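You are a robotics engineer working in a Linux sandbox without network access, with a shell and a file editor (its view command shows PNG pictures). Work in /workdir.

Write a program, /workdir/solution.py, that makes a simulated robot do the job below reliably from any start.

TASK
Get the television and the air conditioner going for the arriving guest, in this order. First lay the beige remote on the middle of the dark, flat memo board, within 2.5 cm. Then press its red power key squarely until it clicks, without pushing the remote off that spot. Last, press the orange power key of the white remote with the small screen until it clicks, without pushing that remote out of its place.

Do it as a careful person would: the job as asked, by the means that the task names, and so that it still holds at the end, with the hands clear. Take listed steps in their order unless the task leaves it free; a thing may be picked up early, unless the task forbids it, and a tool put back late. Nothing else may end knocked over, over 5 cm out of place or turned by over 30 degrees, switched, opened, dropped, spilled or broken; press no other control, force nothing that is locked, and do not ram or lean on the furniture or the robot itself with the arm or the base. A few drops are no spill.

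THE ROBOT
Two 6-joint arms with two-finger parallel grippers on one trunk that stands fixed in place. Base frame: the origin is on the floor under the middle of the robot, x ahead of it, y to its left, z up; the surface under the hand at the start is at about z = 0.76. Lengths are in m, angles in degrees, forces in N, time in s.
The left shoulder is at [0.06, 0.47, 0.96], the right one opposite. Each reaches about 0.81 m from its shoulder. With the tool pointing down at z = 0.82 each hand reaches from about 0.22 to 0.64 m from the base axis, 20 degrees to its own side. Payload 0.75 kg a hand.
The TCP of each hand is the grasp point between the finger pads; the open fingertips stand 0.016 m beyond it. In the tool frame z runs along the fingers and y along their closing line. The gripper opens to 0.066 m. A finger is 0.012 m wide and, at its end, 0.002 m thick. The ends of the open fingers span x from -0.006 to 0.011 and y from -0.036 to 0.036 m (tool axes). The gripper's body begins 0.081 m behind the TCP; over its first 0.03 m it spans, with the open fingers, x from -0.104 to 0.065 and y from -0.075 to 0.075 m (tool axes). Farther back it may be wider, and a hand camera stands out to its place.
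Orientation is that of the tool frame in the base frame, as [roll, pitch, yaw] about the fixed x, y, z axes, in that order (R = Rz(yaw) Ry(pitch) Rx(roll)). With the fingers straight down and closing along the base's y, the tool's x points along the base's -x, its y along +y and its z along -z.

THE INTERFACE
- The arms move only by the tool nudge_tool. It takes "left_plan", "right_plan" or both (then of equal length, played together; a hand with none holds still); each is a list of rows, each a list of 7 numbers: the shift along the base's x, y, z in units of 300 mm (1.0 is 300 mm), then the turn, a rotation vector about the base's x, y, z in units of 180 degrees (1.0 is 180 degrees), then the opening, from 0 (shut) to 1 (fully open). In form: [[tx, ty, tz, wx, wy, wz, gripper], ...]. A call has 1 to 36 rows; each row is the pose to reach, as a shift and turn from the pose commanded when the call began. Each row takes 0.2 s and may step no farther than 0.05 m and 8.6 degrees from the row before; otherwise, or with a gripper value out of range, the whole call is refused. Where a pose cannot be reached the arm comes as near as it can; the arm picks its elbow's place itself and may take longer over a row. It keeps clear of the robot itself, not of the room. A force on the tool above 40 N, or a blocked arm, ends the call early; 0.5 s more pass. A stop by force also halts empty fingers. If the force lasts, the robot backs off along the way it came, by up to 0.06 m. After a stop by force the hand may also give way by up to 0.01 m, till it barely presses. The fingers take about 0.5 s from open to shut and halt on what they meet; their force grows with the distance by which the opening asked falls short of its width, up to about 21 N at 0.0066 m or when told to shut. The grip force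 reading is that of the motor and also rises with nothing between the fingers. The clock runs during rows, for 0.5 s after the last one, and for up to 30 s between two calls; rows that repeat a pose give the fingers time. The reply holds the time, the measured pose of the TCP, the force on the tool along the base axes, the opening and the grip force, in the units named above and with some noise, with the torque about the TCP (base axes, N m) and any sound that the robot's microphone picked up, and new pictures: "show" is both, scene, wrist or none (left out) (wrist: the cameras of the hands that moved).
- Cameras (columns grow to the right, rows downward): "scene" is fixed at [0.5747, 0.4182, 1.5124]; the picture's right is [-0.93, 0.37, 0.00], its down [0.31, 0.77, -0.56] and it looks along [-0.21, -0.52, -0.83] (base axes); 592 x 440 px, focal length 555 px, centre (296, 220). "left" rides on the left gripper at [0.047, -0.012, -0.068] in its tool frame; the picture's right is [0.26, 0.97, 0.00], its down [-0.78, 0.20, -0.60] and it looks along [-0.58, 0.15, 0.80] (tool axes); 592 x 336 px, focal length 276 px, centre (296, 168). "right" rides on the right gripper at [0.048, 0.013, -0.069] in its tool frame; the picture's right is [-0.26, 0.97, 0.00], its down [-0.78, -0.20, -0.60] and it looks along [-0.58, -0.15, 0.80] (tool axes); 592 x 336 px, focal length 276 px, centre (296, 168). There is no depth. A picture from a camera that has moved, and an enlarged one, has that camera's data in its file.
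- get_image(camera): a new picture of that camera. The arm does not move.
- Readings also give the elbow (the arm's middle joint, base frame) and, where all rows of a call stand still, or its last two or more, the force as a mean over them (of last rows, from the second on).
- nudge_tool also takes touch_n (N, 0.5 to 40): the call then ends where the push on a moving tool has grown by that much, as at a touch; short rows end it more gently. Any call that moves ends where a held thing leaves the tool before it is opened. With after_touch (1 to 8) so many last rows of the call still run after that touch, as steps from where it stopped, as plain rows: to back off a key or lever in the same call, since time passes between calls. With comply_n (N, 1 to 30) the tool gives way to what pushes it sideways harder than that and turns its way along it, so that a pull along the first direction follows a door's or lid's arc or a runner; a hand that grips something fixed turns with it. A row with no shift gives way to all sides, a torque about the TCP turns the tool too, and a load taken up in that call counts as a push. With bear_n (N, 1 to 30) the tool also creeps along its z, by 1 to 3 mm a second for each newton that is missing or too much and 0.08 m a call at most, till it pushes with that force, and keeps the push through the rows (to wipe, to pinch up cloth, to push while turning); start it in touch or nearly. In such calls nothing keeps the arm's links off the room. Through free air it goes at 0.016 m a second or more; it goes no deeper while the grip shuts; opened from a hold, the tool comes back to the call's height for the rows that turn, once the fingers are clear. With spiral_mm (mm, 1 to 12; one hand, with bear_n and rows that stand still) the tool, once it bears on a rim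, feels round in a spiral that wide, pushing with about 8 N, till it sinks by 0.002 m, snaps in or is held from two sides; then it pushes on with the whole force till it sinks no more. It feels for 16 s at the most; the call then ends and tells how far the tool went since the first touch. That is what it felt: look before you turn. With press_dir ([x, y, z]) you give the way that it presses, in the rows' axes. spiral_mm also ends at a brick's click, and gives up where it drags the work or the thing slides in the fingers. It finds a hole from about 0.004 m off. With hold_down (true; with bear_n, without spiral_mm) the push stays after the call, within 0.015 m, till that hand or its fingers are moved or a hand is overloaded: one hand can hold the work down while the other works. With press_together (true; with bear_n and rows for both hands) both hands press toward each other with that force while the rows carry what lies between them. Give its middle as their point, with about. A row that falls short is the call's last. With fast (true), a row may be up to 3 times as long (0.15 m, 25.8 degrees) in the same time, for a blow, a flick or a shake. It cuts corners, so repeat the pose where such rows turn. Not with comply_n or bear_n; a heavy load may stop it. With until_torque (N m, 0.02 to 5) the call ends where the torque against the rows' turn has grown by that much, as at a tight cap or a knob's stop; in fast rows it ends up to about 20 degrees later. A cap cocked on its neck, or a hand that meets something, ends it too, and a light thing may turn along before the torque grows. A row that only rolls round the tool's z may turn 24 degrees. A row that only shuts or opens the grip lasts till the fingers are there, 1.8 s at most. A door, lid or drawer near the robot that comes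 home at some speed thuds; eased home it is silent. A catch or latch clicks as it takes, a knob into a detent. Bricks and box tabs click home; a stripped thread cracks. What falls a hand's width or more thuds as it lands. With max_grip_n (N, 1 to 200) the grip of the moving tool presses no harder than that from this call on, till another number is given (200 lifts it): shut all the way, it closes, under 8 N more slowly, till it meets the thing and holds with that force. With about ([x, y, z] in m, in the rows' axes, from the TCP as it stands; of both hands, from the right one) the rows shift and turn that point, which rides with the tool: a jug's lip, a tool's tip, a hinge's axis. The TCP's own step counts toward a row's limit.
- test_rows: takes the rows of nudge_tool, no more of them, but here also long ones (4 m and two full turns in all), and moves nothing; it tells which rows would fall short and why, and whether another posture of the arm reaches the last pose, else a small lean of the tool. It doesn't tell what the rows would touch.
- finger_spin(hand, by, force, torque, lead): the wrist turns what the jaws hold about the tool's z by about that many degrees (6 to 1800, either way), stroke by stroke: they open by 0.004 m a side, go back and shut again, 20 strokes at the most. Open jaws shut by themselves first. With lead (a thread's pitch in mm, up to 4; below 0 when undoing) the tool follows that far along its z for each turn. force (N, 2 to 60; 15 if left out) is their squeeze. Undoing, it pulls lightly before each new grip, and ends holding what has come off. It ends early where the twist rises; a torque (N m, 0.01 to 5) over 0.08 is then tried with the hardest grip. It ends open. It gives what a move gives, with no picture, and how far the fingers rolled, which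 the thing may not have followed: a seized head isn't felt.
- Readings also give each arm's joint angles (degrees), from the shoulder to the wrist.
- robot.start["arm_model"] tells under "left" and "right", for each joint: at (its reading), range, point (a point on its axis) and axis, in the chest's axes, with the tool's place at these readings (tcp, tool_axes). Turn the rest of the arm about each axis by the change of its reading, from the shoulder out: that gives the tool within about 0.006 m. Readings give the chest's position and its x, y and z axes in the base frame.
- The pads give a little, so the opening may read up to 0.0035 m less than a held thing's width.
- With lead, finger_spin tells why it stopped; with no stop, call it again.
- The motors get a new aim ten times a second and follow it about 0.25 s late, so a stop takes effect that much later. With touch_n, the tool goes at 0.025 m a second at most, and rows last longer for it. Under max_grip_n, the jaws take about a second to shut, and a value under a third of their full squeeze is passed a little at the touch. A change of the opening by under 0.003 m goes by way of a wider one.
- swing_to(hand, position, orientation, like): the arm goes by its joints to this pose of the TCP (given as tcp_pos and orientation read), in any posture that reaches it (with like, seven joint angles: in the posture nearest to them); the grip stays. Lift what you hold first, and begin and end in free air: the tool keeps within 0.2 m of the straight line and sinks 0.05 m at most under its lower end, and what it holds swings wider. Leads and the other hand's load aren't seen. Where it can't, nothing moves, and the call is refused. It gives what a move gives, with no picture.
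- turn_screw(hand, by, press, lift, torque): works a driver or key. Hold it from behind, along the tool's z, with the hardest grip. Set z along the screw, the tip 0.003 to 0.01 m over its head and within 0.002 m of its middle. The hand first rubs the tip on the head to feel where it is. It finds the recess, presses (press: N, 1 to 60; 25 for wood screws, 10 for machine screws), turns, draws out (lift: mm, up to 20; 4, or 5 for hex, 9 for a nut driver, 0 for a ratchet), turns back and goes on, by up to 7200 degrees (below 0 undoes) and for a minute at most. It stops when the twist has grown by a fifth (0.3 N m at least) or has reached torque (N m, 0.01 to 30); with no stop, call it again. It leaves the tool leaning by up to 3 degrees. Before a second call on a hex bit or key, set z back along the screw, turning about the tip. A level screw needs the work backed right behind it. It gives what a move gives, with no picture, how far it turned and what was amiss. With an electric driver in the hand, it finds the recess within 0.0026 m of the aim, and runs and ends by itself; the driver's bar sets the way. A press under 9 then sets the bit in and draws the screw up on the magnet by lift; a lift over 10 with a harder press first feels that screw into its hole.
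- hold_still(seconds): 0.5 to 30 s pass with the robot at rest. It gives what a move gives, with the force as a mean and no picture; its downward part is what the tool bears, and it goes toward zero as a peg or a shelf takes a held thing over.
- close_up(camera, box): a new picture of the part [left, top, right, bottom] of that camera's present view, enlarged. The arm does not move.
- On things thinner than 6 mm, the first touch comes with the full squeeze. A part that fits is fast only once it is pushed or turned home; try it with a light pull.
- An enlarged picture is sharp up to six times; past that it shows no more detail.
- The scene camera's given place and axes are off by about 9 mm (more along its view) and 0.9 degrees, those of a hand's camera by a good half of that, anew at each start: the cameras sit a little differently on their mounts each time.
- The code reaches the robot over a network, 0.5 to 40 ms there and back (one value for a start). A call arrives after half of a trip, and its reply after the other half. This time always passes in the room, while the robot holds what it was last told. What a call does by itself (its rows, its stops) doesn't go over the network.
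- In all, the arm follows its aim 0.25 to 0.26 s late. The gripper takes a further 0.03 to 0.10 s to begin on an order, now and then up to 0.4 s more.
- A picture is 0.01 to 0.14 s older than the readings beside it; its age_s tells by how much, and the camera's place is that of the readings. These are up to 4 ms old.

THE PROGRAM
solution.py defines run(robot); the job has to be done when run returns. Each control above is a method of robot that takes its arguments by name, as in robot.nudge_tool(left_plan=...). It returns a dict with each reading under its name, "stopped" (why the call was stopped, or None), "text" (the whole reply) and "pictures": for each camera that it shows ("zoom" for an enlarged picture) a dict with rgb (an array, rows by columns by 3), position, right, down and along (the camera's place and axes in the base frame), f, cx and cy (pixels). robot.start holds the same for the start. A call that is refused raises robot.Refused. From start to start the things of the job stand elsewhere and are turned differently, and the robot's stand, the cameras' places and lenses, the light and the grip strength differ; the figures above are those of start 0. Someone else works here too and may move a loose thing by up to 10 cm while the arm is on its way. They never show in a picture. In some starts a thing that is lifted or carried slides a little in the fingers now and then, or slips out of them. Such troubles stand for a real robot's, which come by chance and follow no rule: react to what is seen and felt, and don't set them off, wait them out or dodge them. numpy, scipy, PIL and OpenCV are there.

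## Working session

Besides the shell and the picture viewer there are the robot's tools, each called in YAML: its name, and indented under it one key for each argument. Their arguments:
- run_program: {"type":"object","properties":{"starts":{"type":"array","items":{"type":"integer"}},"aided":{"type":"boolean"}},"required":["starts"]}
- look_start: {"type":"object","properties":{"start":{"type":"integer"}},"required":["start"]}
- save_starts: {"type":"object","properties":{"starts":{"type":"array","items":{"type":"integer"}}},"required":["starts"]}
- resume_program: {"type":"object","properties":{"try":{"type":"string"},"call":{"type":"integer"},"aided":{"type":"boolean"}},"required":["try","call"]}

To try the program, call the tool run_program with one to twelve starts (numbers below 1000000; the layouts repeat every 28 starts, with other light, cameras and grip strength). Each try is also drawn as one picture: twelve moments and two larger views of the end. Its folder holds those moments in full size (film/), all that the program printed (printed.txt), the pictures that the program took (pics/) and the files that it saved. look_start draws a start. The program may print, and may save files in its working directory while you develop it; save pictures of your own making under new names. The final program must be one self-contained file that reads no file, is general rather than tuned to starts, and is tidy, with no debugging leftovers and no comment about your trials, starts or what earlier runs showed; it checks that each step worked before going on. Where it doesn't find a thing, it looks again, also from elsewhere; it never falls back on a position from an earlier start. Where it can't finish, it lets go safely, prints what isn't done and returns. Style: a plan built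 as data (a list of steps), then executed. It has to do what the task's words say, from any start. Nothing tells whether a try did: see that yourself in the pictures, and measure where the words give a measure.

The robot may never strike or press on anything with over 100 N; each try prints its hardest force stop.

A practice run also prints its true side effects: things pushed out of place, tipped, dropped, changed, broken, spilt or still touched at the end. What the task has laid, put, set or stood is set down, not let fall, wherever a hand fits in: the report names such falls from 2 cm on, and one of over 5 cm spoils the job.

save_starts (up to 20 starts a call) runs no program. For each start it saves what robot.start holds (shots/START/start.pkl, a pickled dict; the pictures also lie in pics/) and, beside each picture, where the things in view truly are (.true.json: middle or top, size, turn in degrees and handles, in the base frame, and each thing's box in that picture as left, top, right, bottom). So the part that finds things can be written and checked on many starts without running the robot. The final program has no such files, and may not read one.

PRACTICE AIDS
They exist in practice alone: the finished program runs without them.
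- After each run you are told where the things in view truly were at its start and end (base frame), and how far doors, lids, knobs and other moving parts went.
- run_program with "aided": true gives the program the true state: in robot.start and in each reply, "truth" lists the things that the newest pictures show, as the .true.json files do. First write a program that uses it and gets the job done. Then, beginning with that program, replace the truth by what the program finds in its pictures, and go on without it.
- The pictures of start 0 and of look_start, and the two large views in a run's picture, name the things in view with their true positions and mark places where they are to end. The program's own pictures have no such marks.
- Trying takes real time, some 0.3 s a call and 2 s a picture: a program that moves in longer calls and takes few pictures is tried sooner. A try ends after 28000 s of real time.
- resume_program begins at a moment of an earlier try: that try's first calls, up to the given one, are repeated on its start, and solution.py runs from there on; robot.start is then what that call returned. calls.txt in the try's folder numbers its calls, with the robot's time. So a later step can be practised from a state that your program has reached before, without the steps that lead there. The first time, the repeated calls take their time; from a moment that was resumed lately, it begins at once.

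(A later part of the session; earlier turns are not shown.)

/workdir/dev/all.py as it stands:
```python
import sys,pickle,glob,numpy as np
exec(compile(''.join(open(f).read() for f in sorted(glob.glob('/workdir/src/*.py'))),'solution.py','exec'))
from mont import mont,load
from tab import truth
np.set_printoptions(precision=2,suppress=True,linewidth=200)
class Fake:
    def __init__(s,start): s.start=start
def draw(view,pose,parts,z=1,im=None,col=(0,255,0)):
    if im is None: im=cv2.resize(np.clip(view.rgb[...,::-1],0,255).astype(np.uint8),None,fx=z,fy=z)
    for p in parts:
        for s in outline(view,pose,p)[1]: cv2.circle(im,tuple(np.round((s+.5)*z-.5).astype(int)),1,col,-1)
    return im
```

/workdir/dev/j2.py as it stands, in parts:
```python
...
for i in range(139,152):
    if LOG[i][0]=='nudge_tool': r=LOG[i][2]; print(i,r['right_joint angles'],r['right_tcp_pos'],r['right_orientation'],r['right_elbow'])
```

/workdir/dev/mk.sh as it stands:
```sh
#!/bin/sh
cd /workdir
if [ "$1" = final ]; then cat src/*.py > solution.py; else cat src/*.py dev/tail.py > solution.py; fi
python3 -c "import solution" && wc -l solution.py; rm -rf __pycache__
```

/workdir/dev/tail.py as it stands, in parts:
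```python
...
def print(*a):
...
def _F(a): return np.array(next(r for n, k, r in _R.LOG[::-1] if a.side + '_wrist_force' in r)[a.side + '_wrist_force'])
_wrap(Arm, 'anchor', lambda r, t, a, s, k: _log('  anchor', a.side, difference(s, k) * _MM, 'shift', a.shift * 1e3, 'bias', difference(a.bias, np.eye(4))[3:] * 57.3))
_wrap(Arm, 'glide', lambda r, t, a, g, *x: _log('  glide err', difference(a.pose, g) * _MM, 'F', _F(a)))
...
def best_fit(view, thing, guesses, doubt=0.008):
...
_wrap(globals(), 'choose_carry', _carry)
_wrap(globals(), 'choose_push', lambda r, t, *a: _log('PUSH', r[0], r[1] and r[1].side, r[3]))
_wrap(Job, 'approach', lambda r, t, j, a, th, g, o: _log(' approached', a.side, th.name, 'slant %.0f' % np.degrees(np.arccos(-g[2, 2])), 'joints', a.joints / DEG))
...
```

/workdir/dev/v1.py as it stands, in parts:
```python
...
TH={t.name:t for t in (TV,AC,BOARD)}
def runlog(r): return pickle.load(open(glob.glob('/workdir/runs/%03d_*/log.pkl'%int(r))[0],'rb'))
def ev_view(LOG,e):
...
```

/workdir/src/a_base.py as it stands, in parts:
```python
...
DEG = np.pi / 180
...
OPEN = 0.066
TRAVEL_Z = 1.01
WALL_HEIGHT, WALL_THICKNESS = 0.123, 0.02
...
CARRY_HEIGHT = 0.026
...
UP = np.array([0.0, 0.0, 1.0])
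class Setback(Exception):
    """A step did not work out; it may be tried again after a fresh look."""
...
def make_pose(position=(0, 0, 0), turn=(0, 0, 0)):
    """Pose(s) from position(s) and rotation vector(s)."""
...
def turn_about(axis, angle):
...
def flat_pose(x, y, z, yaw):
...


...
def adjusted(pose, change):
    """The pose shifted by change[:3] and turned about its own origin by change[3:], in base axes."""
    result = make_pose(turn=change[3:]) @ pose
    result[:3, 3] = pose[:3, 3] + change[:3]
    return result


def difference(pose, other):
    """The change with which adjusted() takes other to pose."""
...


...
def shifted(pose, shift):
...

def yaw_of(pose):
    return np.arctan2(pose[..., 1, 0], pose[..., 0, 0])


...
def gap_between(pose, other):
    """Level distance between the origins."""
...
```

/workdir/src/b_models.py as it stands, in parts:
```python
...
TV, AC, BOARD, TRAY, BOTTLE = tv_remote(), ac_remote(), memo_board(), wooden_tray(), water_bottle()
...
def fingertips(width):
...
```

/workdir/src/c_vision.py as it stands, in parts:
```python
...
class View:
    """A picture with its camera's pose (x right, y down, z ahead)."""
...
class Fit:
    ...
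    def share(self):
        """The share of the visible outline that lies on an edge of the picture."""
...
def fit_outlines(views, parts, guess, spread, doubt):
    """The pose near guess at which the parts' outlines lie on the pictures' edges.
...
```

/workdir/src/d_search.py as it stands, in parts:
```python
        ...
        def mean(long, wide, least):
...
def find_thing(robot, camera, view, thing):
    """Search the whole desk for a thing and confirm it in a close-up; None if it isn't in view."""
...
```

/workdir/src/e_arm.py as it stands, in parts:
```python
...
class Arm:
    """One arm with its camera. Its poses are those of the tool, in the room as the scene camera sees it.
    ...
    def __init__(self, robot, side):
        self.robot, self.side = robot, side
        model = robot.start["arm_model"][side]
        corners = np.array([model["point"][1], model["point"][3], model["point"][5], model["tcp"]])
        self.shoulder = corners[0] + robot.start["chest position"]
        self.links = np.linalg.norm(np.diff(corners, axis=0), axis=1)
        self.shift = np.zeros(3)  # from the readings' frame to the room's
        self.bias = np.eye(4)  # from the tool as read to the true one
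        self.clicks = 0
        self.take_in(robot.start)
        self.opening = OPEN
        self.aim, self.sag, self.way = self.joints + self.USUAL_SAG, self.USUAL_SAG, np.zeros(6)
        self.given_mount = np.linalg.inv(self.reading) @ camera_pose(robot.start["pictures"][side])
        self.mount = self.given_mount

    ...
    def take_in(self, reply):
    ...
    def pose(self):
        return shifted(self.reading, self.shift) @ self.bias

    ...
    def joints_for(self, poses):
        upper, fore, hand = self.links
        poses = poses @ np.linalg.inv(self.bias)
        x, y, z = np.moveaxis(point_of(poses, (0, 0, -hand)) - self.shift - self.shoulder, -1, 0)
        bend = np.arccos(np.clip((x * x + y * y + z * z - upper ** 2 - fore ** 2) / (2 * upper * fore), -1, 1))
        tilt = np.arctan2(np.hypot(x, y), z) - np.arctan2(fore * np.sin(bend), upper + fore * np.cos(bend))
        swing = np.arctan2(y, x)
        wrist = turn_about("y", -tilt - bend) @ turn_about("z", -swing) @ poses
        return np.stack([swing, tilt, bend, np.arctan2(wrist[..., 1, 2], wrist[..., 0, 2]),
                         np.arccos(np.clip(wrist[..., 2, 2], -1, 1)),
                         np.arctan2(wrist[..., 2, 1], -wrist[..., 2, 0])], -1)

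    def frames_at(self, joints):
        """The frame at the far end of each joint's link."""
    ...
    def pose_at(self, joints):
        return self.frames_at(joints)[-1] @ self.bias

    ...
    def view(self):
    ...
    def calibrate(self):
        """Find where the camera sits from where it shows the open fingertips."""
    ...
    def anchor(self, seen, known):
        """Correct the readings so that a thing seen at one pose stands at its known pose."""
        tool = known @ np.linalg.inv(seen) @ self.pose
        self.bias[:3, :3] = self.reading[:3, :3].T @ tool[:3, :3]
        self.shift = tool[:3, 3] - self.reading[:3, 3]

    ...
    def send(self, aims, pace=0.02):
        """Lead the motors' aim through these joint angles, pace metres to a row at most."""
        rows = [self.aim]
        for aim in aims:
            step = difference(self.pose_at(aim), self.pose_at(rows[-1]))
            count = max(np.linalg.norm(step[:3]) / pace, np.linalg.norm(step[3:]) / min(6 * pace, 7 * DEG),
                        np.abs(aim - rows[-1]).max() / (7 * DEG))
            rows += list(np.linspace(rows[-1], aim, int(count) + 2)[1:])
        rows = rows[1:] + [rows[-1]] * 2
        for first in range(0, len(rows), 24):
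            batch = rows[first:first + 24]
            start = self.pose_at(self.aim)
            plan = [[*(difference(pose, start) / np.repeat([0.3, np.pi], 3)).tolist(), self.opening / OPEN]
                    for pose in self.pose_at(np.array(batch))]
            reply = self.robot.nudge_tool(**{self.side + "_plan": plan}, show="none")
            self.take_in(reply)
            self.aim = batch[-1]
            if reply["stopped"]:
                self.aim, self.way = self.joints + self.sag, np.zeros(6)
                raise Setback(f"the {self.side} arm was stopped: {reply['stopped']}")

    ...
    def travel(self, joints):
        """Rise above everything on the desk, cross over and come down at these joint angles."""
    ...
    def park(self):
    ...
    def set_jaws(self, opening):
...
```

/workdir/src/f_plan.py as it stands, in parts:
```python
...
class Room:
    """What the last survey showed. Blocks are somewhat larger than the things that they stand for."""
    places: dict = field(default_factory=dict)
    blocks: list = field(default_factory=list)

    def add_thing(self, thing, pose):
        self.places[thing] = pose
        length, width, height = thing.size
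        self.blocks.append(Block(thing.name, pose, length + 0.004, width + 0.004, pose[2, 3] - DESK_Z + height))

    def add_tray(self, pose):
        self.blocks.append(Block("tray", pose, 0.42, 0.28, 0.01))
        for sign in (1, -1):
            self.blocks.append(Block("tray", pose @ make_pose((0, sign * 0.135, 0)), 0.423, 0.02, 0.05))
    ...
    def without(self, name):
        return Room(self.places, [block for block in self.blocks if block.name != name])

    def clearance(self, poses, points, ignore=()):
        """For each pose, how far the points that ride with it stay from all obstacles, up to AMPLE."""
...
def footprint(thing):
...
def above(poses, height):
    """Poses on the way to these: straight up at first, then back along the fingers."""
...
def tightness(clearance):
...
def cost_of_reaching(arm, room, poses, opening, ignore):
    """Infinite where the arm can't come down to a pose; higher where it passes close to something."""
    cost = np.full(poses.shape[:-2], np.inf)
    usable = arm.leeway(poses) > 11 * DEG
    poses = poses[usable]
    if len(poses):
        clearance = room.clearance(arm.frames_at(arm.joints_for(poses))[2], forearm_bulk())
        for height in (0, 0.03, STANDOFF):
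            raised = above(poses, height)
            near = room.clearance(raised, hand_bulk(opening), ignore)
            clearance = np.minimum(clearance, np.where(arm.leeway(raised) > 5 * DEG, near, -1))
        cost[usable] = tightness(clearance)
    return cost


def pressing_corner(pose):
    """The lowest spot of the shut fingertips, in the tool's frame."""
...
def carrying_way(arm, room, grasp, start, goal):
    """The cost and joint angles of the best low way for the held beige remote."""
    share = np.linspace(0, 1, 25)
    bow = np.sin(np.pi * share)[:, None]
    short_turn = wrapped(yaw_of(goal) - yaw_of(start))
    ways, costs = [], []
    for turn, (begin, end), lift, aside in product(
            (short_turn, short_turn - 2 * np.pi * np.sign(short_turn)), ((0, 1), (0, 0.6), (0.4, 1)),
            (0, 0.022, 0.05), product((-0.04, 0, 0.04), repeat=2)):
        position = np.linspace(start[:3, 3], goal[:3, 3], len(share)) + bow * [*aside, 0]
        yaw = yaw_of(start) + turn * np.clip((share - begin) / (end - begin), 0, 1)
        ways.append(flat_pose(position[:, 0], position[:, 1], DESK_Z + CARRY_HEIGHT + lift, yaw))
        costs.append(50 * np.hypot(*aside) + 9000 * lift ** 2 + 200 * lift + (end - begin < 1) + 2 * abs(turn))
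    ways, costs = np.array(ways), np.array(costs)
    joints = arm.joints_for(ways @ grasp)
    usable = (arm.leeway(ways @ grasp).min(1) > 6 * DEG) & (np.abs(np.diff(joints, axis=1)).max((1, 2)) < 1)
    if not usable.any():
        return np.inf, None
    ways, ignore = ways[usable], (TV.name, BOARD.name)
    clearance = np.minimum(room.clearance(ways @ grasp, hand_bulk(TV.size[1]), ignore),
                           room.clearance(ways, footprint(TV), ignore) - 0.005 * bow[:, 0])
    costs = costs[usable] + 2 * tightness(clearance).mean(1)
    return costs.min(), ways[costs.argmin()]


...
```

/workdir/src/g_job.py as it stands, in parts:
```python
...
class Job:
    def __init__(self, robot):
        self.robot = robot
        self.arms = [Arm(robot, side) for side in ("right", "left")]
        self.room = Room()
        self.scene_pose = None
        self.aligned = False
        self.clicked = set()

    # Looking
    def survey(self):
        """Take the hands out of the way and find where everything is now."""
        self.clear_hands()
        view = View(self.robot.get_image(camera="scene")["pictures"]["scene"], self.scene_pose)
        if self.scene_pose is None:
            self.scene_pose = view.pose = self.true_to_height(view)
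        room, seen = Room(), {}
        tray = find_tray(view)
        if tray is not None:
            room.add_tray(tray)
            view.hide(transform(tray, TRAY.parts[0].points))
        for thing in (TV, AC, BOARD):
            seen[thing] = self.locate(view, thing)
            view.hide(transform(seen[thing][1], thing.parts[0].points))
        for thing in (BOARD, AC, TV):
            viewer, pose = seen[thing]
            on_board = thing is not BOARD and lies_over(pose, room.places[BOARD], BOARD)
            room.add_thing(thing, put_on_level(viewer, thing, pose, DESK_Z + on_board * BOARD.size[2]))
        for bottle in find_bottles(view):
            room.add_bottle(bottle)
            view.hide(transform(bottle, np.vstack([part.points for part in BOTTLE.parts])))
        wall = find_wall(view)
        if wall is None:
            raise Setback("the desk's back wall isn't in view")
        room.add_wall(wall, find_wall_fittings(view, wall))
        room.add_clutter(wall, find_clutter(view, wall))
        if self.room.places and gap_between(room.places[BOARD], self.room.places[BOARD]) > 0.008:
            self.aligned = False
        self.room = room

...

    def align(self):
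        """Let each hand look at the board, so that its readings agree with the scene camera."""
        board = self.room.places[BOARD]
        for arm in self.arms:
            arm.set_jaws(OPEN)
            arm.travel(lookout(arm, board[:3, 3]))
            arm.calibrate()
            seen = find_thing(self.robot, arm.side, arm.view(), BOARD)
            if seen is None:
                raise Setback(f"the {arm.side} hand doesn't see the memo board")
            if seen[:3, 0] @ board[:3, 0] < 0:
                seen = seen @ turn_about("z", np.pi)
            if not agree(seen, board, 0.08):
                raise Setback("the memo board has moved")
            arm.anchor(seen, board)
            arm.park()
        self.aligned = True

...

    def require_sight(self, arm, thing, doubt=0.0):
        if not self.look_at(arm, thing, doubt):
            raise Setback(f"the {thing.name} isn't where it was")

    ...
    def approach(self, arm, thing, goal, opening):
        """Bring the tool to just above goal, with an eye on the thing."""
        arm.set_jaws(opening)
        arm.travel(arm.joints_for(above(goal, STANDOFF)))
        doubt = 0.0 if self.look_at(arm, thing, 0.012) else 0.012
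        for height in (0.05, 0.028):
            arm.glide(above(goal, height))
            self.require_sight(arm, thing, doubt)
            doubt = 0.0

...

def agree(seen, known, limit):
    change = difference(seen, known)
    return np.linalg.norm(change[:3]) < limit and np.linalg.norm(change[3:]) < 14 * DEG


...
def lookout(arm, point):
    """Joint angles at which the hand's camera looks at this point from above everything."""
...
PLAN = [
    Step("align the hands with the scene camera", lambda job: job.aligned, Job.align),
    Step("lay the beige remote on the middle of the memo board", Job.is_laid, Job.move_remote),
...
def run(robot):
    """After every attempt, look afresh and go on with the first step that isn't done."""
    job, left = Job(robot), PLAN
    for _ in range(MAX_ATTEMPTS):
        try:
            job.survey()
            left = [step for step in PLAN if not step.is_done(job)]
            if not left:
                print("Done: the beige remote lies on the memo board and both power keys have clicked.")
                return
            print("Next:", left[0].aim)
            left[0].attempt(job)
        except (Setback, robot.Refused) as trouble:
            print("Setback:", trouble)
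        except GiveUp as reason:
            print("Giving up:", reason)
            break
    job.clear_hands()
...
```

run_program:
  starts: [23,3]
  aided: true

```text
start 23: the program ran to its end; ended at 859 s after 340 calls; force stops 0; side effects: none; picture: runs/008_start23/film.png
truly, at the start (base frame, m): TV remote middle [0.539, -0.173, 0.768], turned 90.0 degrees; memo board middle [0.511, 0.007, 0.764], turned -179.0 degrees; air conditioner power key middle [0.455, 0.153, 0.778], slid to -0.0 (shut 0.0, open 0.002); air conditioner remote middle [0.486, 0.157, 0.769], turned -100.0 degrees; lid middle [0.35, 0.22, 0.931], turned 70.0 degrees; night light middle [0.315, 0.06, 0.835], turned 90.0 degrees; lid middle [0.345, 0.29, 0.931], turned 85.0 degrees; water bottle middle [0.35, 0.22, 0.847], turned 70.0 degrees; water bottle middle [0.345, 0.29, 0.847], turned 85.0 degrees; display light key middle [0.434, 0.157, 0.778], slid to -0.0 (shut 0.0, open 0.002); sleep key middle [0.437, 0.176, 0.778], slid to -0.0 (shut 0.0, open 0.002); mode key middle [0.458, 0.172, 0.778], slid to -0.0 (shut 0.0, open 0.002); swing key middle [0.473, 0.15, 0.778], slid to -0.0 (shut 0.0, open 0.002); lid middle [0.35, 0.36, 0.931], turned 100.0 degrees; fan speed key middle [0.477, 0.168, 0.778], slid to -0.0 (shut 0.0, open 0.002); warmer key middle [0.492, 0.146, 0.778], slid to -0.0 (shut 0.0, open 0.002)
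truly, at the end (base frame, m): TV remote middle [0.539, -0.173, 0.768], turned 90.0 degrees; memo board middle [0.511, 0.007, 0.764], turned -179.0 degrees; air conditioner power key middle [0.455, 0.153, 0.778], slid to -0.0 (shut 0.0, open 0.002); air conditioner remote middle [0.486, 0.157, 0.769], turned -100.0 degrees; lid middle [0.345, 0.43, 0.931], turned 115.0 degrees; lid middle [0.35, 0.36, 0.931], turned 100.0 degrees; lid middle [0.345, 0.29, 0.931], turned 85.0 degrees; lid middle [0.355, 0.54, 0.867], turned 90.0 degrees; water bottle middle [0.345, 0.43, 0.847], turned 115.0 degrees; water bottle middle [0.35, 0.36, 0.847], turned 100.0 degrees; lid middle [0.35, 0.22, 0.931], turned 70.0 degrees; tea tin middle [0.355, 0.54, 0.816], turned 90.0 degrees; water bottle middle [0.345, 0.29, 0.847], turned 85.0 degrees; water bottle middle [0.35, 0.22, 0.847], turned 70.0 degrees; mug middle [0.42, 0.67, 0.807], turned 60.0 degrees; wooden tray middle [0.46, -0.417, 0.791], turned 90.0 degrees
truly, parts that move: air conditioner power key slides from 0 (shut) to 2 (open) mm: -0 at the start, -0 to -0 on the way, -0 at the end; display light key slides from 0 (shut) to 2 (open) mm: -0 at the start, -0 to -0 on the way, -0 at the end; sleep key slides from 0 (shut) to 2 (open) mm: -0 at the start, -0 to -0 on the way, -0 at the end; mode key slides from 0 (shut) to 2 (open) mm: -0 at the start, -0 to -0 on the way, -0 at the end; swing key slides from 0 (shut) to 2 (open) mm: -0 at the start, -0 to -0 on the way, -0 at the end; fan speed key slides from 0 (shut) to 2 (open) mm: -0 at the start, -0 to -0 on the way, -0 at the end; warmer key slides from 0 (shut) to 2 (open) mm: -0 at the start, -0 to -0 on the way, -0 at the end; TV power key slides from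 0 (shut) to 2 (open) mm: -0 at the start, -0 to -0 on the way, -0 at the end
Setback: the beige remote isn't where it was
Setback: the beige remote isn't where it was
Setback: the beige remote isn't where it was
Setback: the beige remote isn't where it was
Setback: the beige remote isn't where it was
Setback: the beige remote isn't where it was
Setback: the beige remote isn't where it was
Setback: the beige remote isn't where it was
Setback: the beige remote isn't where it was
Setback: the beige remote isn't where it was
Setback: the beige remote isn't where it was
Setback: the beige remote isn't where it was
Setback: the beige remote isn't where it was
Setback: the beige remote isn't where it was
Setback: the beige remote isn't where it was
Setback: the beige remote isn't where it was
Setback: the beige remote isn't where it was
Setback: the beige remote isn't where it was
Setback: the beige remote isn't where it was
Setback: the beige remote isn't where it was
Setback: the beige remote isn't where it was
Setback: the beige remote isn't where it was
Setback: the beige remote isn't where it was
Not done: lay the beige remote on the middle of the memo board; press the red power key of the beige remote; press the orange power key of the white remote

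start 3: the program ran to its end; ended at 185 s after 123 calls; force stops 0; side effects: none; picture: runs/008_start3/film.png
truly, at the start (base frame, m): TV remote middle [0.442, -0.185, 0.768], turned 90.0 degrees; memo board middle [0.424, -0.035, 0.764], turned 179.0 degrees; TV power key middle [0.505, -0.196, 0.776], slid to -0.0 (shut 0.0, open 0.002); air conditioner power key middle [0.543, 0.091, 0.778], slid to -0.0 (shut 0.0, open 0.002); air conditioner remote middle [0.573, 0.081, 0.769], turned -125.0 degrees; lid middle [0.35, 0.17, 0.931], turned 70.0 degrees; lid middle [0.345, 0.24, 0.931], turned 85.0 degrees; night light middle [0.315, 0.01, 0.835], turned 90.0 degrees; TV remote key 0 middle [0.406, -0.185, 0.776], slid to -0.0 (shut 0.0, open 0.002); TV remote key 9 middle [0.423, -0.197, 0.776], slid to -0.0 (shut 0.0, open 0.002); TV remote key 8 middle [0.423, -0.185, 0.776], slid to -0.0 (shut 0.0, open 0.002); water bottle middle [0.35, 0.17, 0.847], turned 70.0 degrees; TV remote key 6 middle [0.44, -0.197, 0.776], slid to -0.0 (shut 0.0, open 0.002); TV remote key 7 middle [0.423, -0.174, 0.776], slid to -0.0 (shut 0.0, open 0.002); TV remote key 5 middle [0.44, -0.185, 0.776], slid to -0.0 (shut 0.0, open 0.002); TV remote key 3 middle [0.457, -0.197, 0.776], slid to -0.0 (shut 0.0, open 0.002)
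truly, at the end (base frame, m): TV remote middle [0.431, -0.03, 0.775], turned 9.0 degrees; memo board middle [0.424, -0.035, 0.764], turned 179.0 degrees; TV power key middle [0.431, -0.094, 0.784], slid to -0.0 (shut 0.0, open 0.002); air conditioner power key middle [0.543, 0.091, 0.778], slid to -0.0 (shut 0.0, open 0.002); air conditioner remote middle [0.573, 0.081, 0.769], turned -125.0 degrees; lid middle [0.345, 0.38, 0.931], turned 115.0 degrees; lid middle [0.35, 0.31, 0.931], turned 100.0 degrees; water bottle middle [0.345, 0.38, 0.847], turned 115.0 degrees; lid middle [0.345, 0.24, 0.931], turned 85.0 degrees; tea tin middle [0.355, 0.49, 0.816], turned 90.0 degrees; water bottle middle [0.35, 0.31, 0.847], turned 100.0 degrees; lid middle [0.35, 0.17, 0.931], turned 70.0 degrees; water bottle middle [0.345, 0.24, 0.847], turned 85.0 degrees; wooden tray middle [0.46, -0.465, 0.791], turned 90.0 degrees; water bottle middle [0.35, 0.17, 0.847], turned 70.0 degrees
truly, parts that move: TV power key slides from 0 (shut) to 2 (open) mm: -0 at the start, -0 to 1.5 on the way, -0 at the end; air conditioner power key slides from 0 (shut) to 2 (open) mm: -0 at the start, -0 to 1.5 on the way, -0 at the end; TV remote key 0 slides from 0 (shut) to 2 (open) mm: -0 at the start, -0 to -0 on the way, -0 at the end; TV remote key 9 slides from 0 (shut) to 2 (open) mm: -0 at the start, -0 to -0 on the way, -0 at the end; TV remote key 8 slides from 0 (shut) to 2 (open) mm: -0 at the start, -0 to -0 on the way, -0 at the end; TV remote key 6 slides from 0 (shut) to 2 (open) mm: -0 at the start, -0 to -0 on the way, -0 at the end; TV remote key 7 slides from 0 (shut) to 2 (open) mm: -0 at the start, -0 to -0 on the way, -0 at the end; TV remote key 5 slides from 0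 (shut) to 2 (open) mm: -0 at the start, -0 to -0 on the way, -0 at the end
Done: the beige remote lies on the memo board and both power keys have clicked.
```

```bash
cd /workdir && head -50 runs/008_start23/log.txt | cut -c1-200; echo; cat runs/008_start3/log.txt | cut -c1-180 | tail -n +14 | grep -v "fit .* OK"
```

```text
[1 4]   travel right err [-3.1  0.4  1.8  0.2 -1.6 -0.2] F [9.7 1.7 8.5]
[2 8]   travel left err [-2.7 -3.3  4.7 -0.4 -1.5 -0.1] F [ 9.  -3.3  6.6]
[4 8]     fit memo board OK 0.99/126
[5 8]     fit beige remote OK 0.94/418
[6 8]     fit white remote OK 0.89/612
[7 8]     fit memo board OK 0.99/126
[7 8] SURVEY 5s  beige [ 522.3 -169.2  760. ] 0 (err [-16.7   3.8]) memo  [492.4  10.9 760. ] 91 (err [-18.6   3.9]) white [466.  161.3 760. ] -10 (err [-20.    4.3]) gap 182.6 6
[7 8] >> Next: align the hands with the scene camera
[7 8]   jaws right 0.066 0.0661
[8 18]   travel right err [  1.2   1.  -21.1  -2.1   1.7   0.5] F [-7.  -8.6 -1.7]
[11 18]     fit memo board OK 0.94/121
[11 18]   anchor right [ 22.7 -12.3  -5.4  -3.5  -1.4   2.7] shift [-21.8   3.9   2.2] bias [-3.5 -1.7  2.5]
[12 24]   travel right err [-5.   1.   5.9  0.1 -2.6 -0.7] F [8.4 2.  8.4]
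[12 24]   jaws left 0.066 0.066
[14 30]   travel left err [-0.4 -2.1  4.9 -0.8 -0.5 -0.1] F [ 2.7 -0.8 -7.1]
[17 30]     fit memo board OK 0.93/118
[17 30]   anchor left [ 32.9 -11.9   8.6  -0.5  -3.7   2.5] shift [-11.5  15.1   0.6] bias [2.4 2.9 2.4]
[18 36]   travel left err [-4.3 -1.   3.1  0.  -1.7  0.4] F [ 8.5 -0.4  5.5]
[20 36]     fit beige remote OK 0.94/418
[21 36]     fit white remote OK 0.89/612
[22 36]     fit memo board OK 0.99/126
[22 36] SURVEY 4s  beige [ 522.3 -169.2  760. ] 0 (err [-16.7   3.8]) memo  [492.4  10.9 760. ] 91 (err [-18.6   3.9]) white [466.  161.3 760. ] -10 (err [-20.    4.3]) gap 182.5 6
[22 36] >> Next: lay the beige remote on the middle of the memo board
[22 36] CARRY none
[22 36] CARRY none
[22 36] PUSH 16.582476932996375 right [-0.  0.  0.]
[22 36]   jaws right 0.066 0.0661
[25 57]   travel right err [-1.1  0.5  1.1  0.4  0.1 -0.2] F [ 1.9 -0.2  5. ]
[26 57]     fit beige remote OK 0.76/85
[26 57]   anchor right [ 10.1  -7.8 -20.3   2.5   1.7   0.5] shift [-36.2  17.8  23.6] bias [-6.1 -0.1  3.1]
[27 60]   glide err [ 0.2  1.9  1.5  0.1 -0.4  0.2] F [-18.5  -6.9   2.9]
[28 60]     fit beige remote NO 0.23/281
[28 60]   NOT SEEN beige remote
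[28 60] >> Setback: the beige remote isn't where it was
[29 62]   rise [ 527.9 -218.5  866.6]
[30 63]   glide err [-1.3  0.2 -1.4 -0.2  0.2 -0.2] F [-3.5 -2.4 -8.8]
[32 72]   travel right err [-3.8  1.8 -0.5  0.5 -3.3 -0.2] F [7.6 2.9 7.3]
[34 72]     fit beige remote OK 0.94/418
[35 72]     fit white remote OK 0.89/612
[36 72]     fit memo board OK 1.00/126
[36 72] SURVEY 4s  beige [ 522.3 -169.2  760. ] 0 (err [-16.7   3.8]) memo  [492.4  10.9 760. ] 91 (err [-18.6   3.9]) white [466.  161.3 760. ] -10 (err [-20.    4.3]) gap 182.5 6
[36 72] >> Next: lay the beige remote on the middle of the memo board
[36 72] CARRY none
[36 72] CARRY none
[36 72] PUSH 16.585917258838432 right [-0.  0.  0.]
[36 72]   jaws right 0.066 0.0661
[39 93]   travel right err [ 0.   0.   2.7  0.4 -0.1  0.2] F [6.7 2.4 5.3]
[40 93]     fit beige remote NO 0.45/233
[40 93]   NOT SEEN beige remote
[41 95]   glide err [-0.2  1.9  1.3 -0.2 -0.1  0.1] F [5.7 3.8 4.6]

[12 23]   jaws left 0.066 0.0661
[13 28]   travel left err [  1.9  -1.7 -17.    1.9   1.1   0. ] F [-10.2  14.5  -3.3]
[16 28]   anchor left [23.9  2.7 -1.4  4.4 -5.7 -3.2] shift [-7.4  9.9  1.7] bias [ 7.4 -0.3 -2.9]
[17 34]   travel left err [-4.9 -0.7  3.5  0.1 -2.4  0.4] F [ 7.1 -2.5  5.8]
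[21 34] SURVEY 4s  beige [ 430. -182.  760.] -0 (err [-12.   3.]) memo  [412.4 -32.  760. ] 89 (err [-11.6   3. ]) white [562.7  83.  760. ] -35 (err [-10.3   2. ]) gap 151.0 8
[21 34] >> Next: lay the beige remote on the middle of the memo board
[21 34] CARRY 3s right cost 5 along 0 lean 0 roll 0 -> [412.4 -32. ] yaw -81 lift 26 last True
[22 42]   jaws right 0.06 0.0602
[24 49]   travel right err [-0.6  1.2 -0.4  0.3  0.2 -0.1] F [-0.8 -0.1  3.9]
[25 49]   anchor right [ 1.3  0.9  0.7 -0.2 -2.2  0.9] shift [-15.9   4.5   1.8] bias [-3.6  0.7 -0.1]
[26 51]   glide err [ 1.  -0.5 -0.1 -0.1 -0.2 -0. ] F [2.8 2.7 5.7]
[27 51]   anchor right [-0.5  0.9  0.3  0.3 -0.   0.4] shift [-15.4   3.8   1.6] bias [-3.4  0.7  0.4]
[28 53]   glide err [-0.9  0.3  0.6 -0.   0.1  0. ] F [2.2 2.6 5.2]
[29 53]   anchor right [-1.1  0.4  0.9 -0.   0.3  0.1] shift [-14.6   3.4   0.8] bias [-3.4  0.5  0.5]
[29 53]  approached right beige remote slant 0 joints [37.6 48.6 72.8 -3.5 60.3 39.2]
[30 54]     steer [ 5.1  4.1 -2.2] [ 434.9 -178.5  790.1]
[31 55]     steer [ 0.5  0.6 -1.3] [ 434.7 -178.9  787.9]
[32 56]     steer [0.6 0.9 0. ] [ 436.6 -177.2  787. ]
[33 57]     steer [-1.3 -0.8  0. ] [ 435.6 -177.9  786.4]
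[33 57]   lineup [-0.6 -0.3  0. ] h 17.4 of 19
[34 57]   anchor right [-0.2  0.3 -0.3  0.1  0.1  0.1] shift [-14.5   3.1   1.1] bias [-3.4  0.3  0.6]
[35 59]   bear 2.6 [ 436.  -179.6  800.2] F [-5.3 -5.3  2.8]
[36 60]   bear 4.8 [ 434.3 -181.   795.4] F [-7.4 -6.6  2.8]
[37 61]   bear 3.9 [ 433.  -182.   791.5] F [-4.9 -5.2  3.1]
[38 62]   bear 3.9 [ 431.8 -182.5  787.6] F [-7.9 -6.4  3.5]
[39 63]   bear 3.3 [ 430.9 -183.6  784.3] F [-7.  -5.4  3.4]
[40 64]   bear 2.7 [ 429.6 -184.5  781.6] F [-8.7 -8.3  3.2]
[41 66]   jaws right 0 0.0374
[42 66]   hold [ 0.3 -2.8 -0.4  0.1 -0.1 -0.2] 0.0374
[43 68]   rise [ 433.5 -181.6  796.9]
[44 69]   glide err [ 3.3  2.3  2.6  0.9 -0.9 -0.4] F [  1.7   2.1 -10.3]
[45 69]   hold [-0.1 -0.   0.1  0.  -0.  -0. ] 0.0374
[48 77]   hold [ 0.1  0.  -0.1  0.   0.  -0. ] 0.0374
[48 77]   anchor right [ 4.4 -2.2 -2.4 -2.7 -0.6 -1.2] shift [-18.3   3.    3.5] bias [-3.2  3.1 -0.8]
[49 78]   glide err [ 0.6 -0.9 -0.3  0.  -0.2  0.2] F [-20.8 -23.7   0.8]
[50 80]     steer [ 1.1  2.8 -1.6] [413.4 -30.4 776.7]
[50 80]   lineup [0.8 0.6 0. ] h 8.7 of 8
[52 82]   bear 2.0 [413.5 -29.6 795.3] F [-5.3 -6.7  4.3]
[53 83]   bear 3.7 [413.2 -29.5 791.6] F [-8.3 -9.3  4.7]
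[54 84]   bear 0.5 [413.2 -29.6 791.1] F [7.3 9.3 8.7]
[55 85]   bear 0.1 [413.4 -29.4 791. ] F [ 8.7  9.8 11.6]
[57 89]   jaws right 0.06 0.0599
[58 90]   rise [419.3 -22.8 821.2]
[59 92]   glide err [-0.4  0.7 -1.3 -0.1 -0.   0.2] F [ 0.  -0.7 -6.5]
[61 99]   travel right err [-5.5  1.7 -3.2  0.4 -2.4  0.1] F [9.3 1.2 5.8]
[65 99] SURVEY 4s  beige [419.5 -27.7 768. ] -81 (err [-11.5   3.3]) memo  [412.5 -31.9 760. ] 89 (err [-11.5   3.1]) white [562.7  83.  760. ] -35 (err [-10.3   2. ]) gap 8.2 8
[65 99] >> Next: press the red power key of the beige remote
[66 106]   jaws right 0 0.0
[68 113]   travel right err [-0.3 -0.2  0.4  0.5  0.2 -0.1] F [ 1.2 -0.4  5.5]
[69 113]   anchor right [-12.5  -4.   -3.7  -2.    3.    1.8] shift [-14.4   2.6   5. ] bias [-2.1 -0.5  0.9]
[70 115]   glide err [ 0.4  1.3  0.4  0.1 -0.1  0.3] F [-12.4 -13.7   1.1]
[71 115]   anchor right [-0.4  0.   0.1 -0.2  0.1  0.1] shift [-14.3   2.2   4.6] bias [-2.2 -0.7  1. ]
[72 116]   glide err [-0.4 -0.8 -0.5 -0.4 -0.1  0.2] F [-10.3 -11.5   3.3]
[73 116]   anchor right [-0.4  0.1  0.1 -0.2  0.1 -0. ] shift [-14.    1.8   4.3] bias [-2.3 -1.   1. ]
[73 116]  approached right beige remote slant 10 joints [46.2 49.7 67.2 -3.3 54.2  1.9]
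[74 118]     steer [ 3.6  4.8 -6.7] [423.3 -87.1 807.7]
[75 119]     steer [-1.1 -0.6 -3.6] [423.2 -87.  805. ]
[76 120]     steer [-1.2 -0.8 -2. ] [421.6 -88.3 801.4]
[76 120]   lineup [0.1 0.2 0. ] h 15.7 of 16
[77 120]   anchor right [-0.6  0.5  0.4  0.1  0.2  0.2] shift [-13.7   1.4   4. ] bias [-2.1 -1.1  1.2]
[78 121]   bear 1.5 [424.  -86.5 816.6] F [-3.6 -5.1  5.1]
[79 122]   bear 3.4 [423.  -86.5 813.2] F [-8.4 -9.6  3.8]
[80 123]   bear 0.3 [423.3 -86.2 812.9] F [ 1.  -0.2  5.9]
[81 124]   bear 4.8 [422.  -87.7 808.1] F [-10.6 -10.9   2.9]
[82 126]   bear 0.2 [422.1 -87.5 807.9] F [0.8 0.8 5.8]
[83 127]   bear 3.8 [421.  -88.3 804.1] F [-12.2 -13.4   2.3]
[84 128]   bear 0.1 [421.1 -88.1 804. ] F [-0.1 -0.1  6.7]
[85 129]    HEARD/STOP click None
[85 129]   bear 1.0 [421.2 -88.3 803. ] F [-6.2 -6.   6.8]
[86 131]   rise [425.6 -83.  828.7]
[87 132]   rise [429.7 -78.6 855.4]
[88 134]   glide err [-1.6 -2.  -3.7 -0.1  0.1 -0.1] F [ 0.1  0.5 -8. ]
[89 139]   travel right err [-4.2  0.1  5.3  0.2 -2.  -0.1] F [8.8 2.6 6.4]
[93 139] SURVEY 4s  beige [419.6 -27.3 768. ] -81 (err [-11.4   2.7]) memo  [412.5 -31.9 760. ] 89 (err [-11.5   3.1]) white [562.7  83.  760. ] -35 (err [-10.3   2. ]) gap 8.4 8
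[93 139] >> Next: press the orange power key of the white remote
[94 145]   jaws left 0 0.0
[96 152]   travel left err [-1.2  1.3 -2.8 -0.2 -0.1 -0. ] F [-11.1   9.3   1. ]
[97 152]   anchor left [-2.1 -2.3  0.7 -0.3  1.9 -3.1] shift [-10.3   9.3  -0.2] bias [ 5.  -1.2 -5.6]
[98 154]   glide err [-0.3  0.1  1.7 -0.   0.  -0.1] F [-20.4  16.8   0.4]
[99 154]   anchor left [-0.6  1.2 -1.8  0.4  0.2  0.2] shift [-10.    8.9   1.4] bias [ 5.2 -1.7 -5.5]
[100 156]   glide err [ 1.8 -0.1  0.2 -0.1  0.1  0.2] F [-20.4  17.8   1.3]
[101 156]   anchor left [-0.1  0.1  0.  -0.2 -0.2 -0.1] shift [-9.7  8.5  1.5] bias [ 5.2 -1.4 -5.6]
[101 156]  approached left white remote slant 14 joints [-39.9  67.8  33.3   4.4  66.    8.4]
[102 157]     steer [ 1.7 -2.5 -7. ] [536.2  89.7 801.9]
[103 158]     steer [ 0.  -0.  -3.7] [536.8  89.2 799.6]
[104 159]     steer [-0.5  0.5 -2.4] [537.6  88.2 799.3]
[105 160]     steer [-1.3  1.4 -2.2] [534.5  91.2 793.7]
[106 161]     steer [ 1.1 -0.9  0. ] [535.8  89.7 790.7]
[106 161]   lineup [-0.8  1.   0. ] h 11.0 of 16
[107 161]   anchor left [-0.4 -0.  -0.2  0.3 -0.1 -0.1] shift [-9.3  8.7  1.7] bias [ 5.4 -1.5 -5.8]
[108 163]   bear 0.6 [537.2  89.  807.4] F [-21.3  18.1   1. ]
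[109 164]   bear 0.5 [537.3  88.9 806.9] F [-7.8  6.3  4.5]
[110 165]   bear 3.6 [536.2  89.8 803.3] F [-14.9  13.    2.7]
[111 166]   bear 0.9 [536.2  89.5 802.4] F [ 5.6 -5.1  3.6]
[112 167]   bear 2.5 [535.8  90.  799.9] F [-7.6  7.1  3.7]
[113 168]   bear 2.1 [535.5  90.1 797.8] F [-7.   6.8  3.3]
[114 169]   bear 0.7 [535.3  90.3 797.1] F [-7.7  7.1  4.7]
[115 171]    HEARD/STOP click None
[115 171]   bear 1.2 [535.2  90.3 795.9] F [-3.6  4.6  5.8]
[116 172]   rise [539.9  85.9 823.2]
[117 174]   rise [544.5  81.4 851.9]
[118 176]   glide err [-3.  -0.8 -2.2  0.1  0.3 -0.3] F [ 3.4 -4.4 -6.3]
[119 181]   travel left err [-5.1  0.8  4.5 -0.1 -2.2  0.9] F [ 7.5 -2.5  6.2]
[123 181] SURVEY 4s  beige [419.6 -27.3 768. ] -81 (err [-11.4   2.7]) memo  [412.5 -31.9 760. ] 89 (err [-11.5   3.1]) white [562.4  83.2 760. ] -36 (err [-10.6   2.2]) gap 8.4 8
[123 181] >> Done: the beige remote lies on the memo board and both power keys have clicked.
```

```bash
cd /workdir/dev && sed -i "s#glob.glob('/workdir/runs/%03d_\*/log.pkl'%int(r))\[0\]#glob.glob('/workdir/runs/%03d_start%s/log.pkl'%(int(str(r).split(':')[0]),(str(r)+':*').split(':')[1]))[0]#" v1.py && python3 v1.py 8:23 11 26 28 40 5 6
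```

```text
(no output)
```

View /workdir/dev/m1.png

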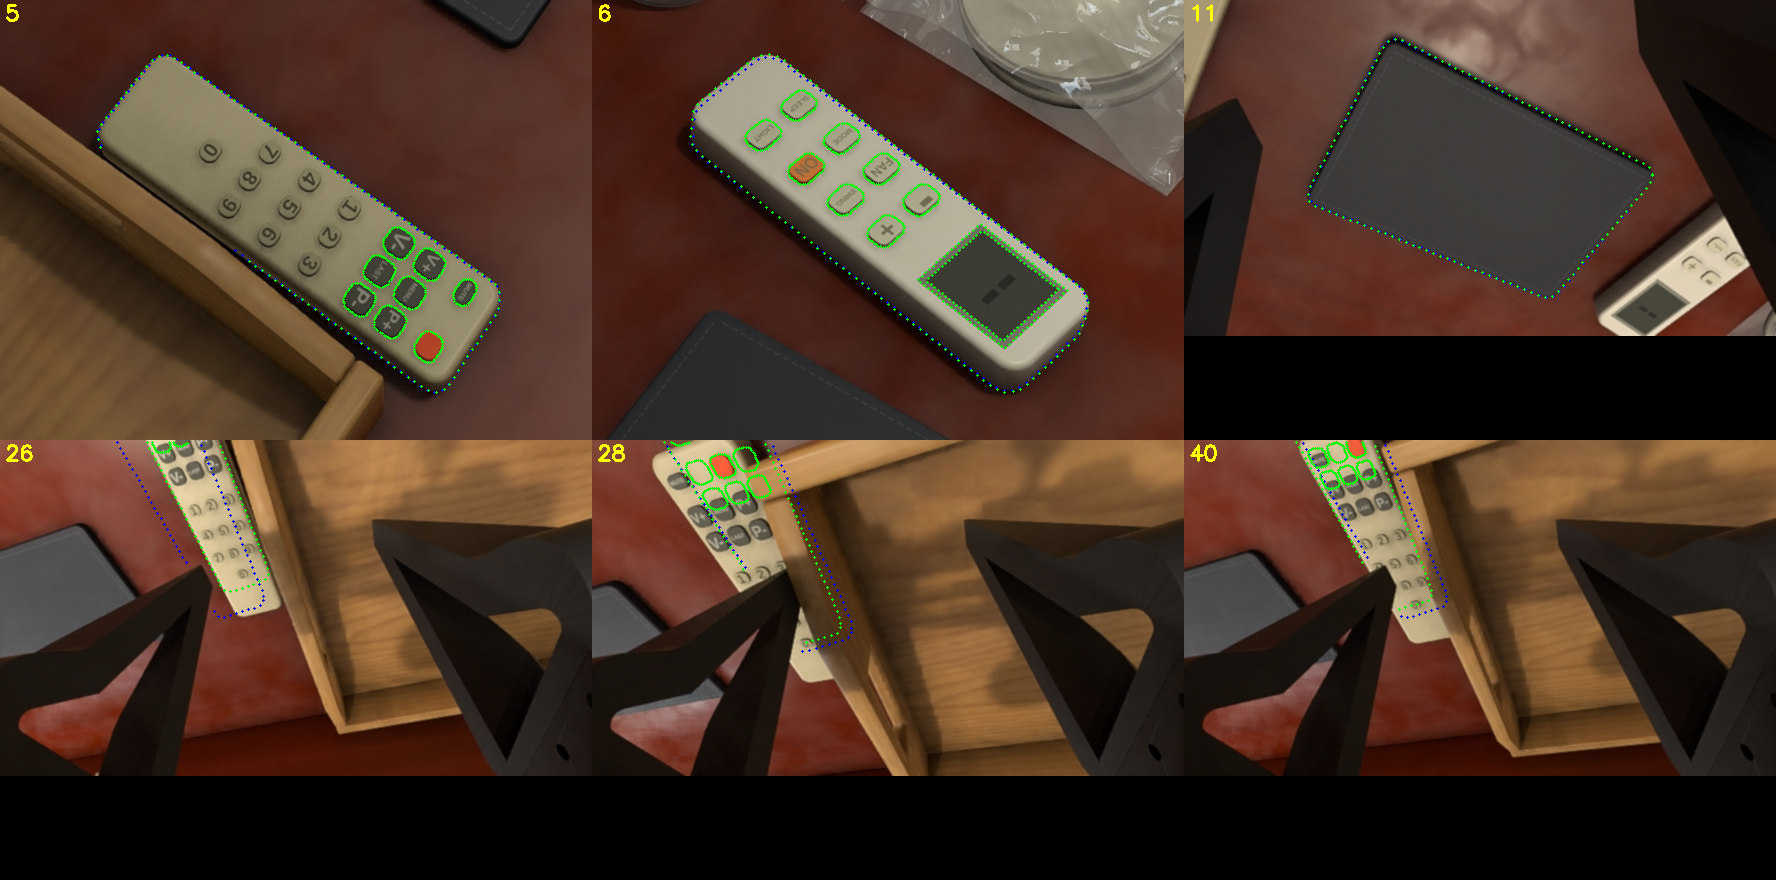

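```bash
cd /workdir/dev && cat > b1.py <<'EOF'
from v1 import *
LOG,EV=runlog('8:23'); a=Arm(Fake(LOG[0][2]),'right')
pics=[LOG[0][2]['pictures']['right'],LOG[9][2]['pictures']['right']]
views=[View(p,a.given_mount) for p in pics]
fit=max((fit_outlines(views, fingertips(.066), make_pose((x, y, 0)), [0.008] * 3 + [0.01] * 3, 0.005) for x, y in product(np.linspace(-0.012, 0.012, 5), repeat=2)), key=lambda fit: fit.matched.sum())
print('calib',fit.share(),difference(fit.pose,np.eye(4))*np.repeat([1e3,57.3],3)); mount=np.linalg.inv(fit.pose)@a.given_mount
for e in EV:
    if e.get('call') in (11,26,28,40) and 'thing' in e:
        v=ev_view(LOG,e); th=TH[e['thing']]
        r=next(r for n,k,r in LOG[e['call']::-1] if 'right_tcp_pos' in r); a.take_in(r)
        known=flat_pose(.5223,-.1692,.76,0) if th is TV else flat_pose(.4924,.0109,.76,91*DEG)
        G=[e['fit']] if th is BOARD else [shifted(known,(x,y,z)) for x in np.arange(-.04,.041,.01) for y in np.arange(-.03,.031,.015) for z in (0,.02)]
        f=max((fit_outlines([v],th.parts,g,[.02,.02,.02,.06,.06,.1],.008) for g in G),key=lambda f:f.matched.sum()-2*(f.seen.sum()-f.matched.sum()))
        tool=known@np.linalg.inv(f.pose)@v.pose@np.linalg.inv(mount); d=difference(tool,a.reading)
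        print(e['call'],'%.2f/%d'%(f.share(),f.seen.sum()),'dev',difference(f.pose,known)*np.repeat([1e3,57.3],3),'shift',d[:3]*1e3,'base bias',d[3:]/DEG,'tool bias',a.reading[:3,:3].T@d[3:]/DEG,a.joints/DEG)
EOF
python3 b1.py
```

```text
calib 1.0 [ 0.89 -3.57 11.26  0.52  0.05 -0.48]
11 0.94/121 dev [ 22.65 -12.28  -5.37  -3.48  -1.41   2.65] shift [-21.71   3.75   2.3 ] base bias [ 3.46  1.41 -2.66] tool bias [-3.48 -1.65  2.5 ] [48.05 42.75 46.52 -0.12 93.43 -0.46]
26 0.93/228 dev [ -7.9  -13.91  -4.41  -4.99   1.69   1.02] shift [-18.     7.41   3.44] base bias [ 1.55 -0.26 -3.75] tool bias [1.45 0.07 3.79] [  28.96   54.95   47.2    -4.34   78.52 -153.1 ]
28 0.89/357 dev [-20.65   3.52  11.44  -9.15  -0.06   0.99] shift [-16.46   3.54   2.73] base bias [ 3.11 -0.06 -4.17] tool bias [3.09 0.12 4.18] [  25.69   60.18   48.31   -1.93   72.04 -157.5 ]
40 0.89/306 dev [-19.9   -2.31  11.96  -8.18   0.3    0.78] shift [-17.49   5.3    4.31] base bias [ 2.15 -0.43 -3.95] tool bias [2.11 0.47 3.96] [  25.82   57.94   45.4    -1.43   77.23 -157.66]
```

```bash
cd /workdir && python3 - <<'EOF'
p='/workdir/src/a_base.py'; s=open(p).read()
s=s.replace("TRAVEL_Z = 1.01","TRAVEL_Z = 1.02")
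s=s.replace('''def yaw_of(pose):''','''def turned(pose, rotation):
    """The pose(s) turned about their own origins by a rotation matrix in base axes."""
    result = pose.copy()
    result[..., :3, :3] = rotation @ pose[..., :3, :3]
    return result


def yaw_of(pose):''')
s=s.replace('''    result = make_pose(turn=change[3:]) @ pose
    result[:3, 3] = pose[:3, 3] + change[:3]
    return result
''','''    return shifted(turned(pose, Rotation.from_rotvec(change[3:]).as_matrix()), change[:3])
''')
open(p,'w').write(s)

p='/workdir/src/e_arm.py'; s=open(p).read()
s=s.replace('''        self.shift = np.zeros(3)  # from the readings' frame to the room's
        self.bias = np.eye(4)  # from the tool as read to the true one
''','''        self.shift, self.bias = np.zeros(3), np.eye(3)  # from the tool as read to the tool as seen
''')
s=s.replace("return shifted(self.reading, self.shift) @ self.bias","return shifted(turned(self.reading, self.bias), self.shift)")
s=s.replace("poses = poses @ np.linalg.inv(self.bias)","poses = turned(poses, self.bias.T)")
s=s.replace("return self.frames_at(joints)[-1] @ self.bias","return turned(self.frames_at(joints)[-1], self.bias)")
s=s.replace("self.bias[:3, :3] = self.reading[:3, :3].T @ tool[:3, :3]","self.bias = tool[:3, :3] @ self.reading[:3, :3].T")
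s=s.replace('''            start = self.pose_at(self.aim)
''','''            start, *poses = self.frames_at(np.array([self.aim, *batch]))[-1]
''').replace("for pose in self.pose_at(np.array(batch))]","for pose in poses]")
open(p,'w').write(s)

p='/workdir/src/f_plan.py'; s=open(p).read()
s=s.replace('''    blocks: list = field(default_factory=list)
''','''    blocks: list = field(default_factory=list)
    failures: list = field(default_factory=list)  # tool poses that have led to a setback
''')
s=s.replace("return Room(self.places, [block for block in self.blocks if block.name != name])","return Room(self.places, [block for block in self.blocks if block.name != name], self.failures)")
s=s.replace('''        cost[usable] = tightness(clearance)
''','''        cost[usable] = tightness(clearance)
        for failure in room.failures:
            is_alike = np.linalg.norm(poses[:, :3, :3] - failure[:3, :3], axis=(1, 2)) < 0.4
            cost[usable] += 5 * (is_alike & (gap_between(poses, failure) < 0.02))
''')
s=s.replace('''    costs = costs[usable] + 2 * tightness(clearance).mean(1)
''','''    passes_over = room.clearance(ways, footprint(TV) - CARRY_HEIGHT * UP, ignore) < 0
    costs = costs[usable] + (2 * tightness(clearance) + 40 * passes_over).mean(1)
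''')
open(p,'w').write(s)

p='/workdir/src/g_job.py'; s=open(p).read()
s=s.replace('''        self.aligned = False
        self.clicked = set()
''','''        self.landmark = None  # the thing by which the hands were aligned, and where it lay
        self.target = None  # the tool pose that the present attempt heads for
        self.clicked = set()
''')
s=s.replace("room, seen = Room(), {}","room, seen = Room(failures=self.room.failures), {}")
s=s.replace('''        if self.room.places and gap_between(room.places[BOARD], self.room.places[BOARD]) > 0.008:
            self.aligned = False
''','''        self.in_scene = [thing for thing in (BOARD, AC, TV) if seen[thing][0] is view]
''')
s=s.replace('''        self.scene_pose = None
''','''        self.scene_pose = None
        self.in_scene = []
''',1)
old=s[s.index("    def align(self):"):s.index("    def require_sight")]
s=s.replace(old,'''    def is_aligned(self):
        return self.landmark is not None and gap_between(self.room.places[self.landmark[0]], self.landmark[1]) < 0.008

    def align(self):
        """Let each hand look at a thing that the scene camera sees too, so that all three agree."""
        thing = (self.in_scene + [BOARD])[0]
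        known = self.room.places[thing]
        for arm in self.arms:
            arm.set_jaws(OPEN)
            arm.travel(lookout(arm, known[:3, 3]))
            arm.calibrate()
            seen = find_thing(self.robot, arm.side, arm.view(), thing)
            if seen is not None and thing is BOARD and seen[:3, 0] @ known[:3, 0] < 0:
                seen = seen @ turn_about("z", np.pi)
            if seen is None or not agree(seen, known, 0.08, 0.04):
                raise Setback(f"the {arm.side} hand doesn't find the {thing.name}")
            arm.anchor(seen, known)
            arm.park()
        self.landmark = thing, known

    def look_at(self, arm, thing, doubt=0.0, view=None):
        """Correct the arm's readings by where its camera sees the thing; False if that isn't in its place."""
        known = self.room.places[thing]
        guesses = [shifted(known, (x, y, 0)) for x, y in product({-doubt, 0, doubt}, repeat=2)]
        seen = best_fit(view or arm.view(), thing, guesses)
        if seen is None or not agree(seen, known, 0.012 + doubt, 0.013):
            return False
        arm.anchor(seen, known)
        return True

''')
s=s.replace('''            raise Setback(f"the {thing.name} isn't where it was")''','''            self.landmark = None
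            raise Setback(f"the {thing.name} isn't where it was")''')
s=s.replace('''        arm.set_jaws(opening)
        arm.travel(arm.joints_for(above(goal''','''        self.target = goal
        arm.set_jaws(opening)
        arm.travel(arm.joints_for(above(goal''')
s=s.replace('''def agree(seen, known, limit):
    change = difference(seen, known)
    return np.linalg.norm(change[:3]) < limit and np.linalg.norm(change[3:]) < 14 * DEG
''','''def agree(seen, known, level_limit, height_limit):
    change = difference(seen, known)
    return (np.hypot(*change[:2]) < level_limit and abs(change[2]) < height_limit
            and np.linalg.norm(change[3:]) < 14 * DEG)
''')
s=s.replace("lambda job: job.aligned","Job.is_aligned")
s=s.replace('''            print("Next:", left[0].aim)
''','''            print("Next:", left[0].aim)
            job.target = None
''')
s=s.replace('''            print("Setback:", trouble)
''','''            print("Setback:", trouble)
            if job.target is not None:
                job.room.failures.append(job.target)
''')
open(p,'w').write(s)
p='/workdir/dev/tail.py'; s=open(p).read()
s=s.replace("difference(a.bias, np.eye(4))[3:]","Rotation.from_matrix(a.bias).as_rotvec()")
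s=s.replace("_L = []\n","_L = []\nMAX_ATTEMPTS = 12\n")
s=s.replace("r[1] and r[1].side, r[3]))","r[1] and r[1].side, r[3] is not None and r[3] * 1e3))")
open(p,'w').write(s)
EOF
dev/mk.sh
```

```text
1473 solution.py
```

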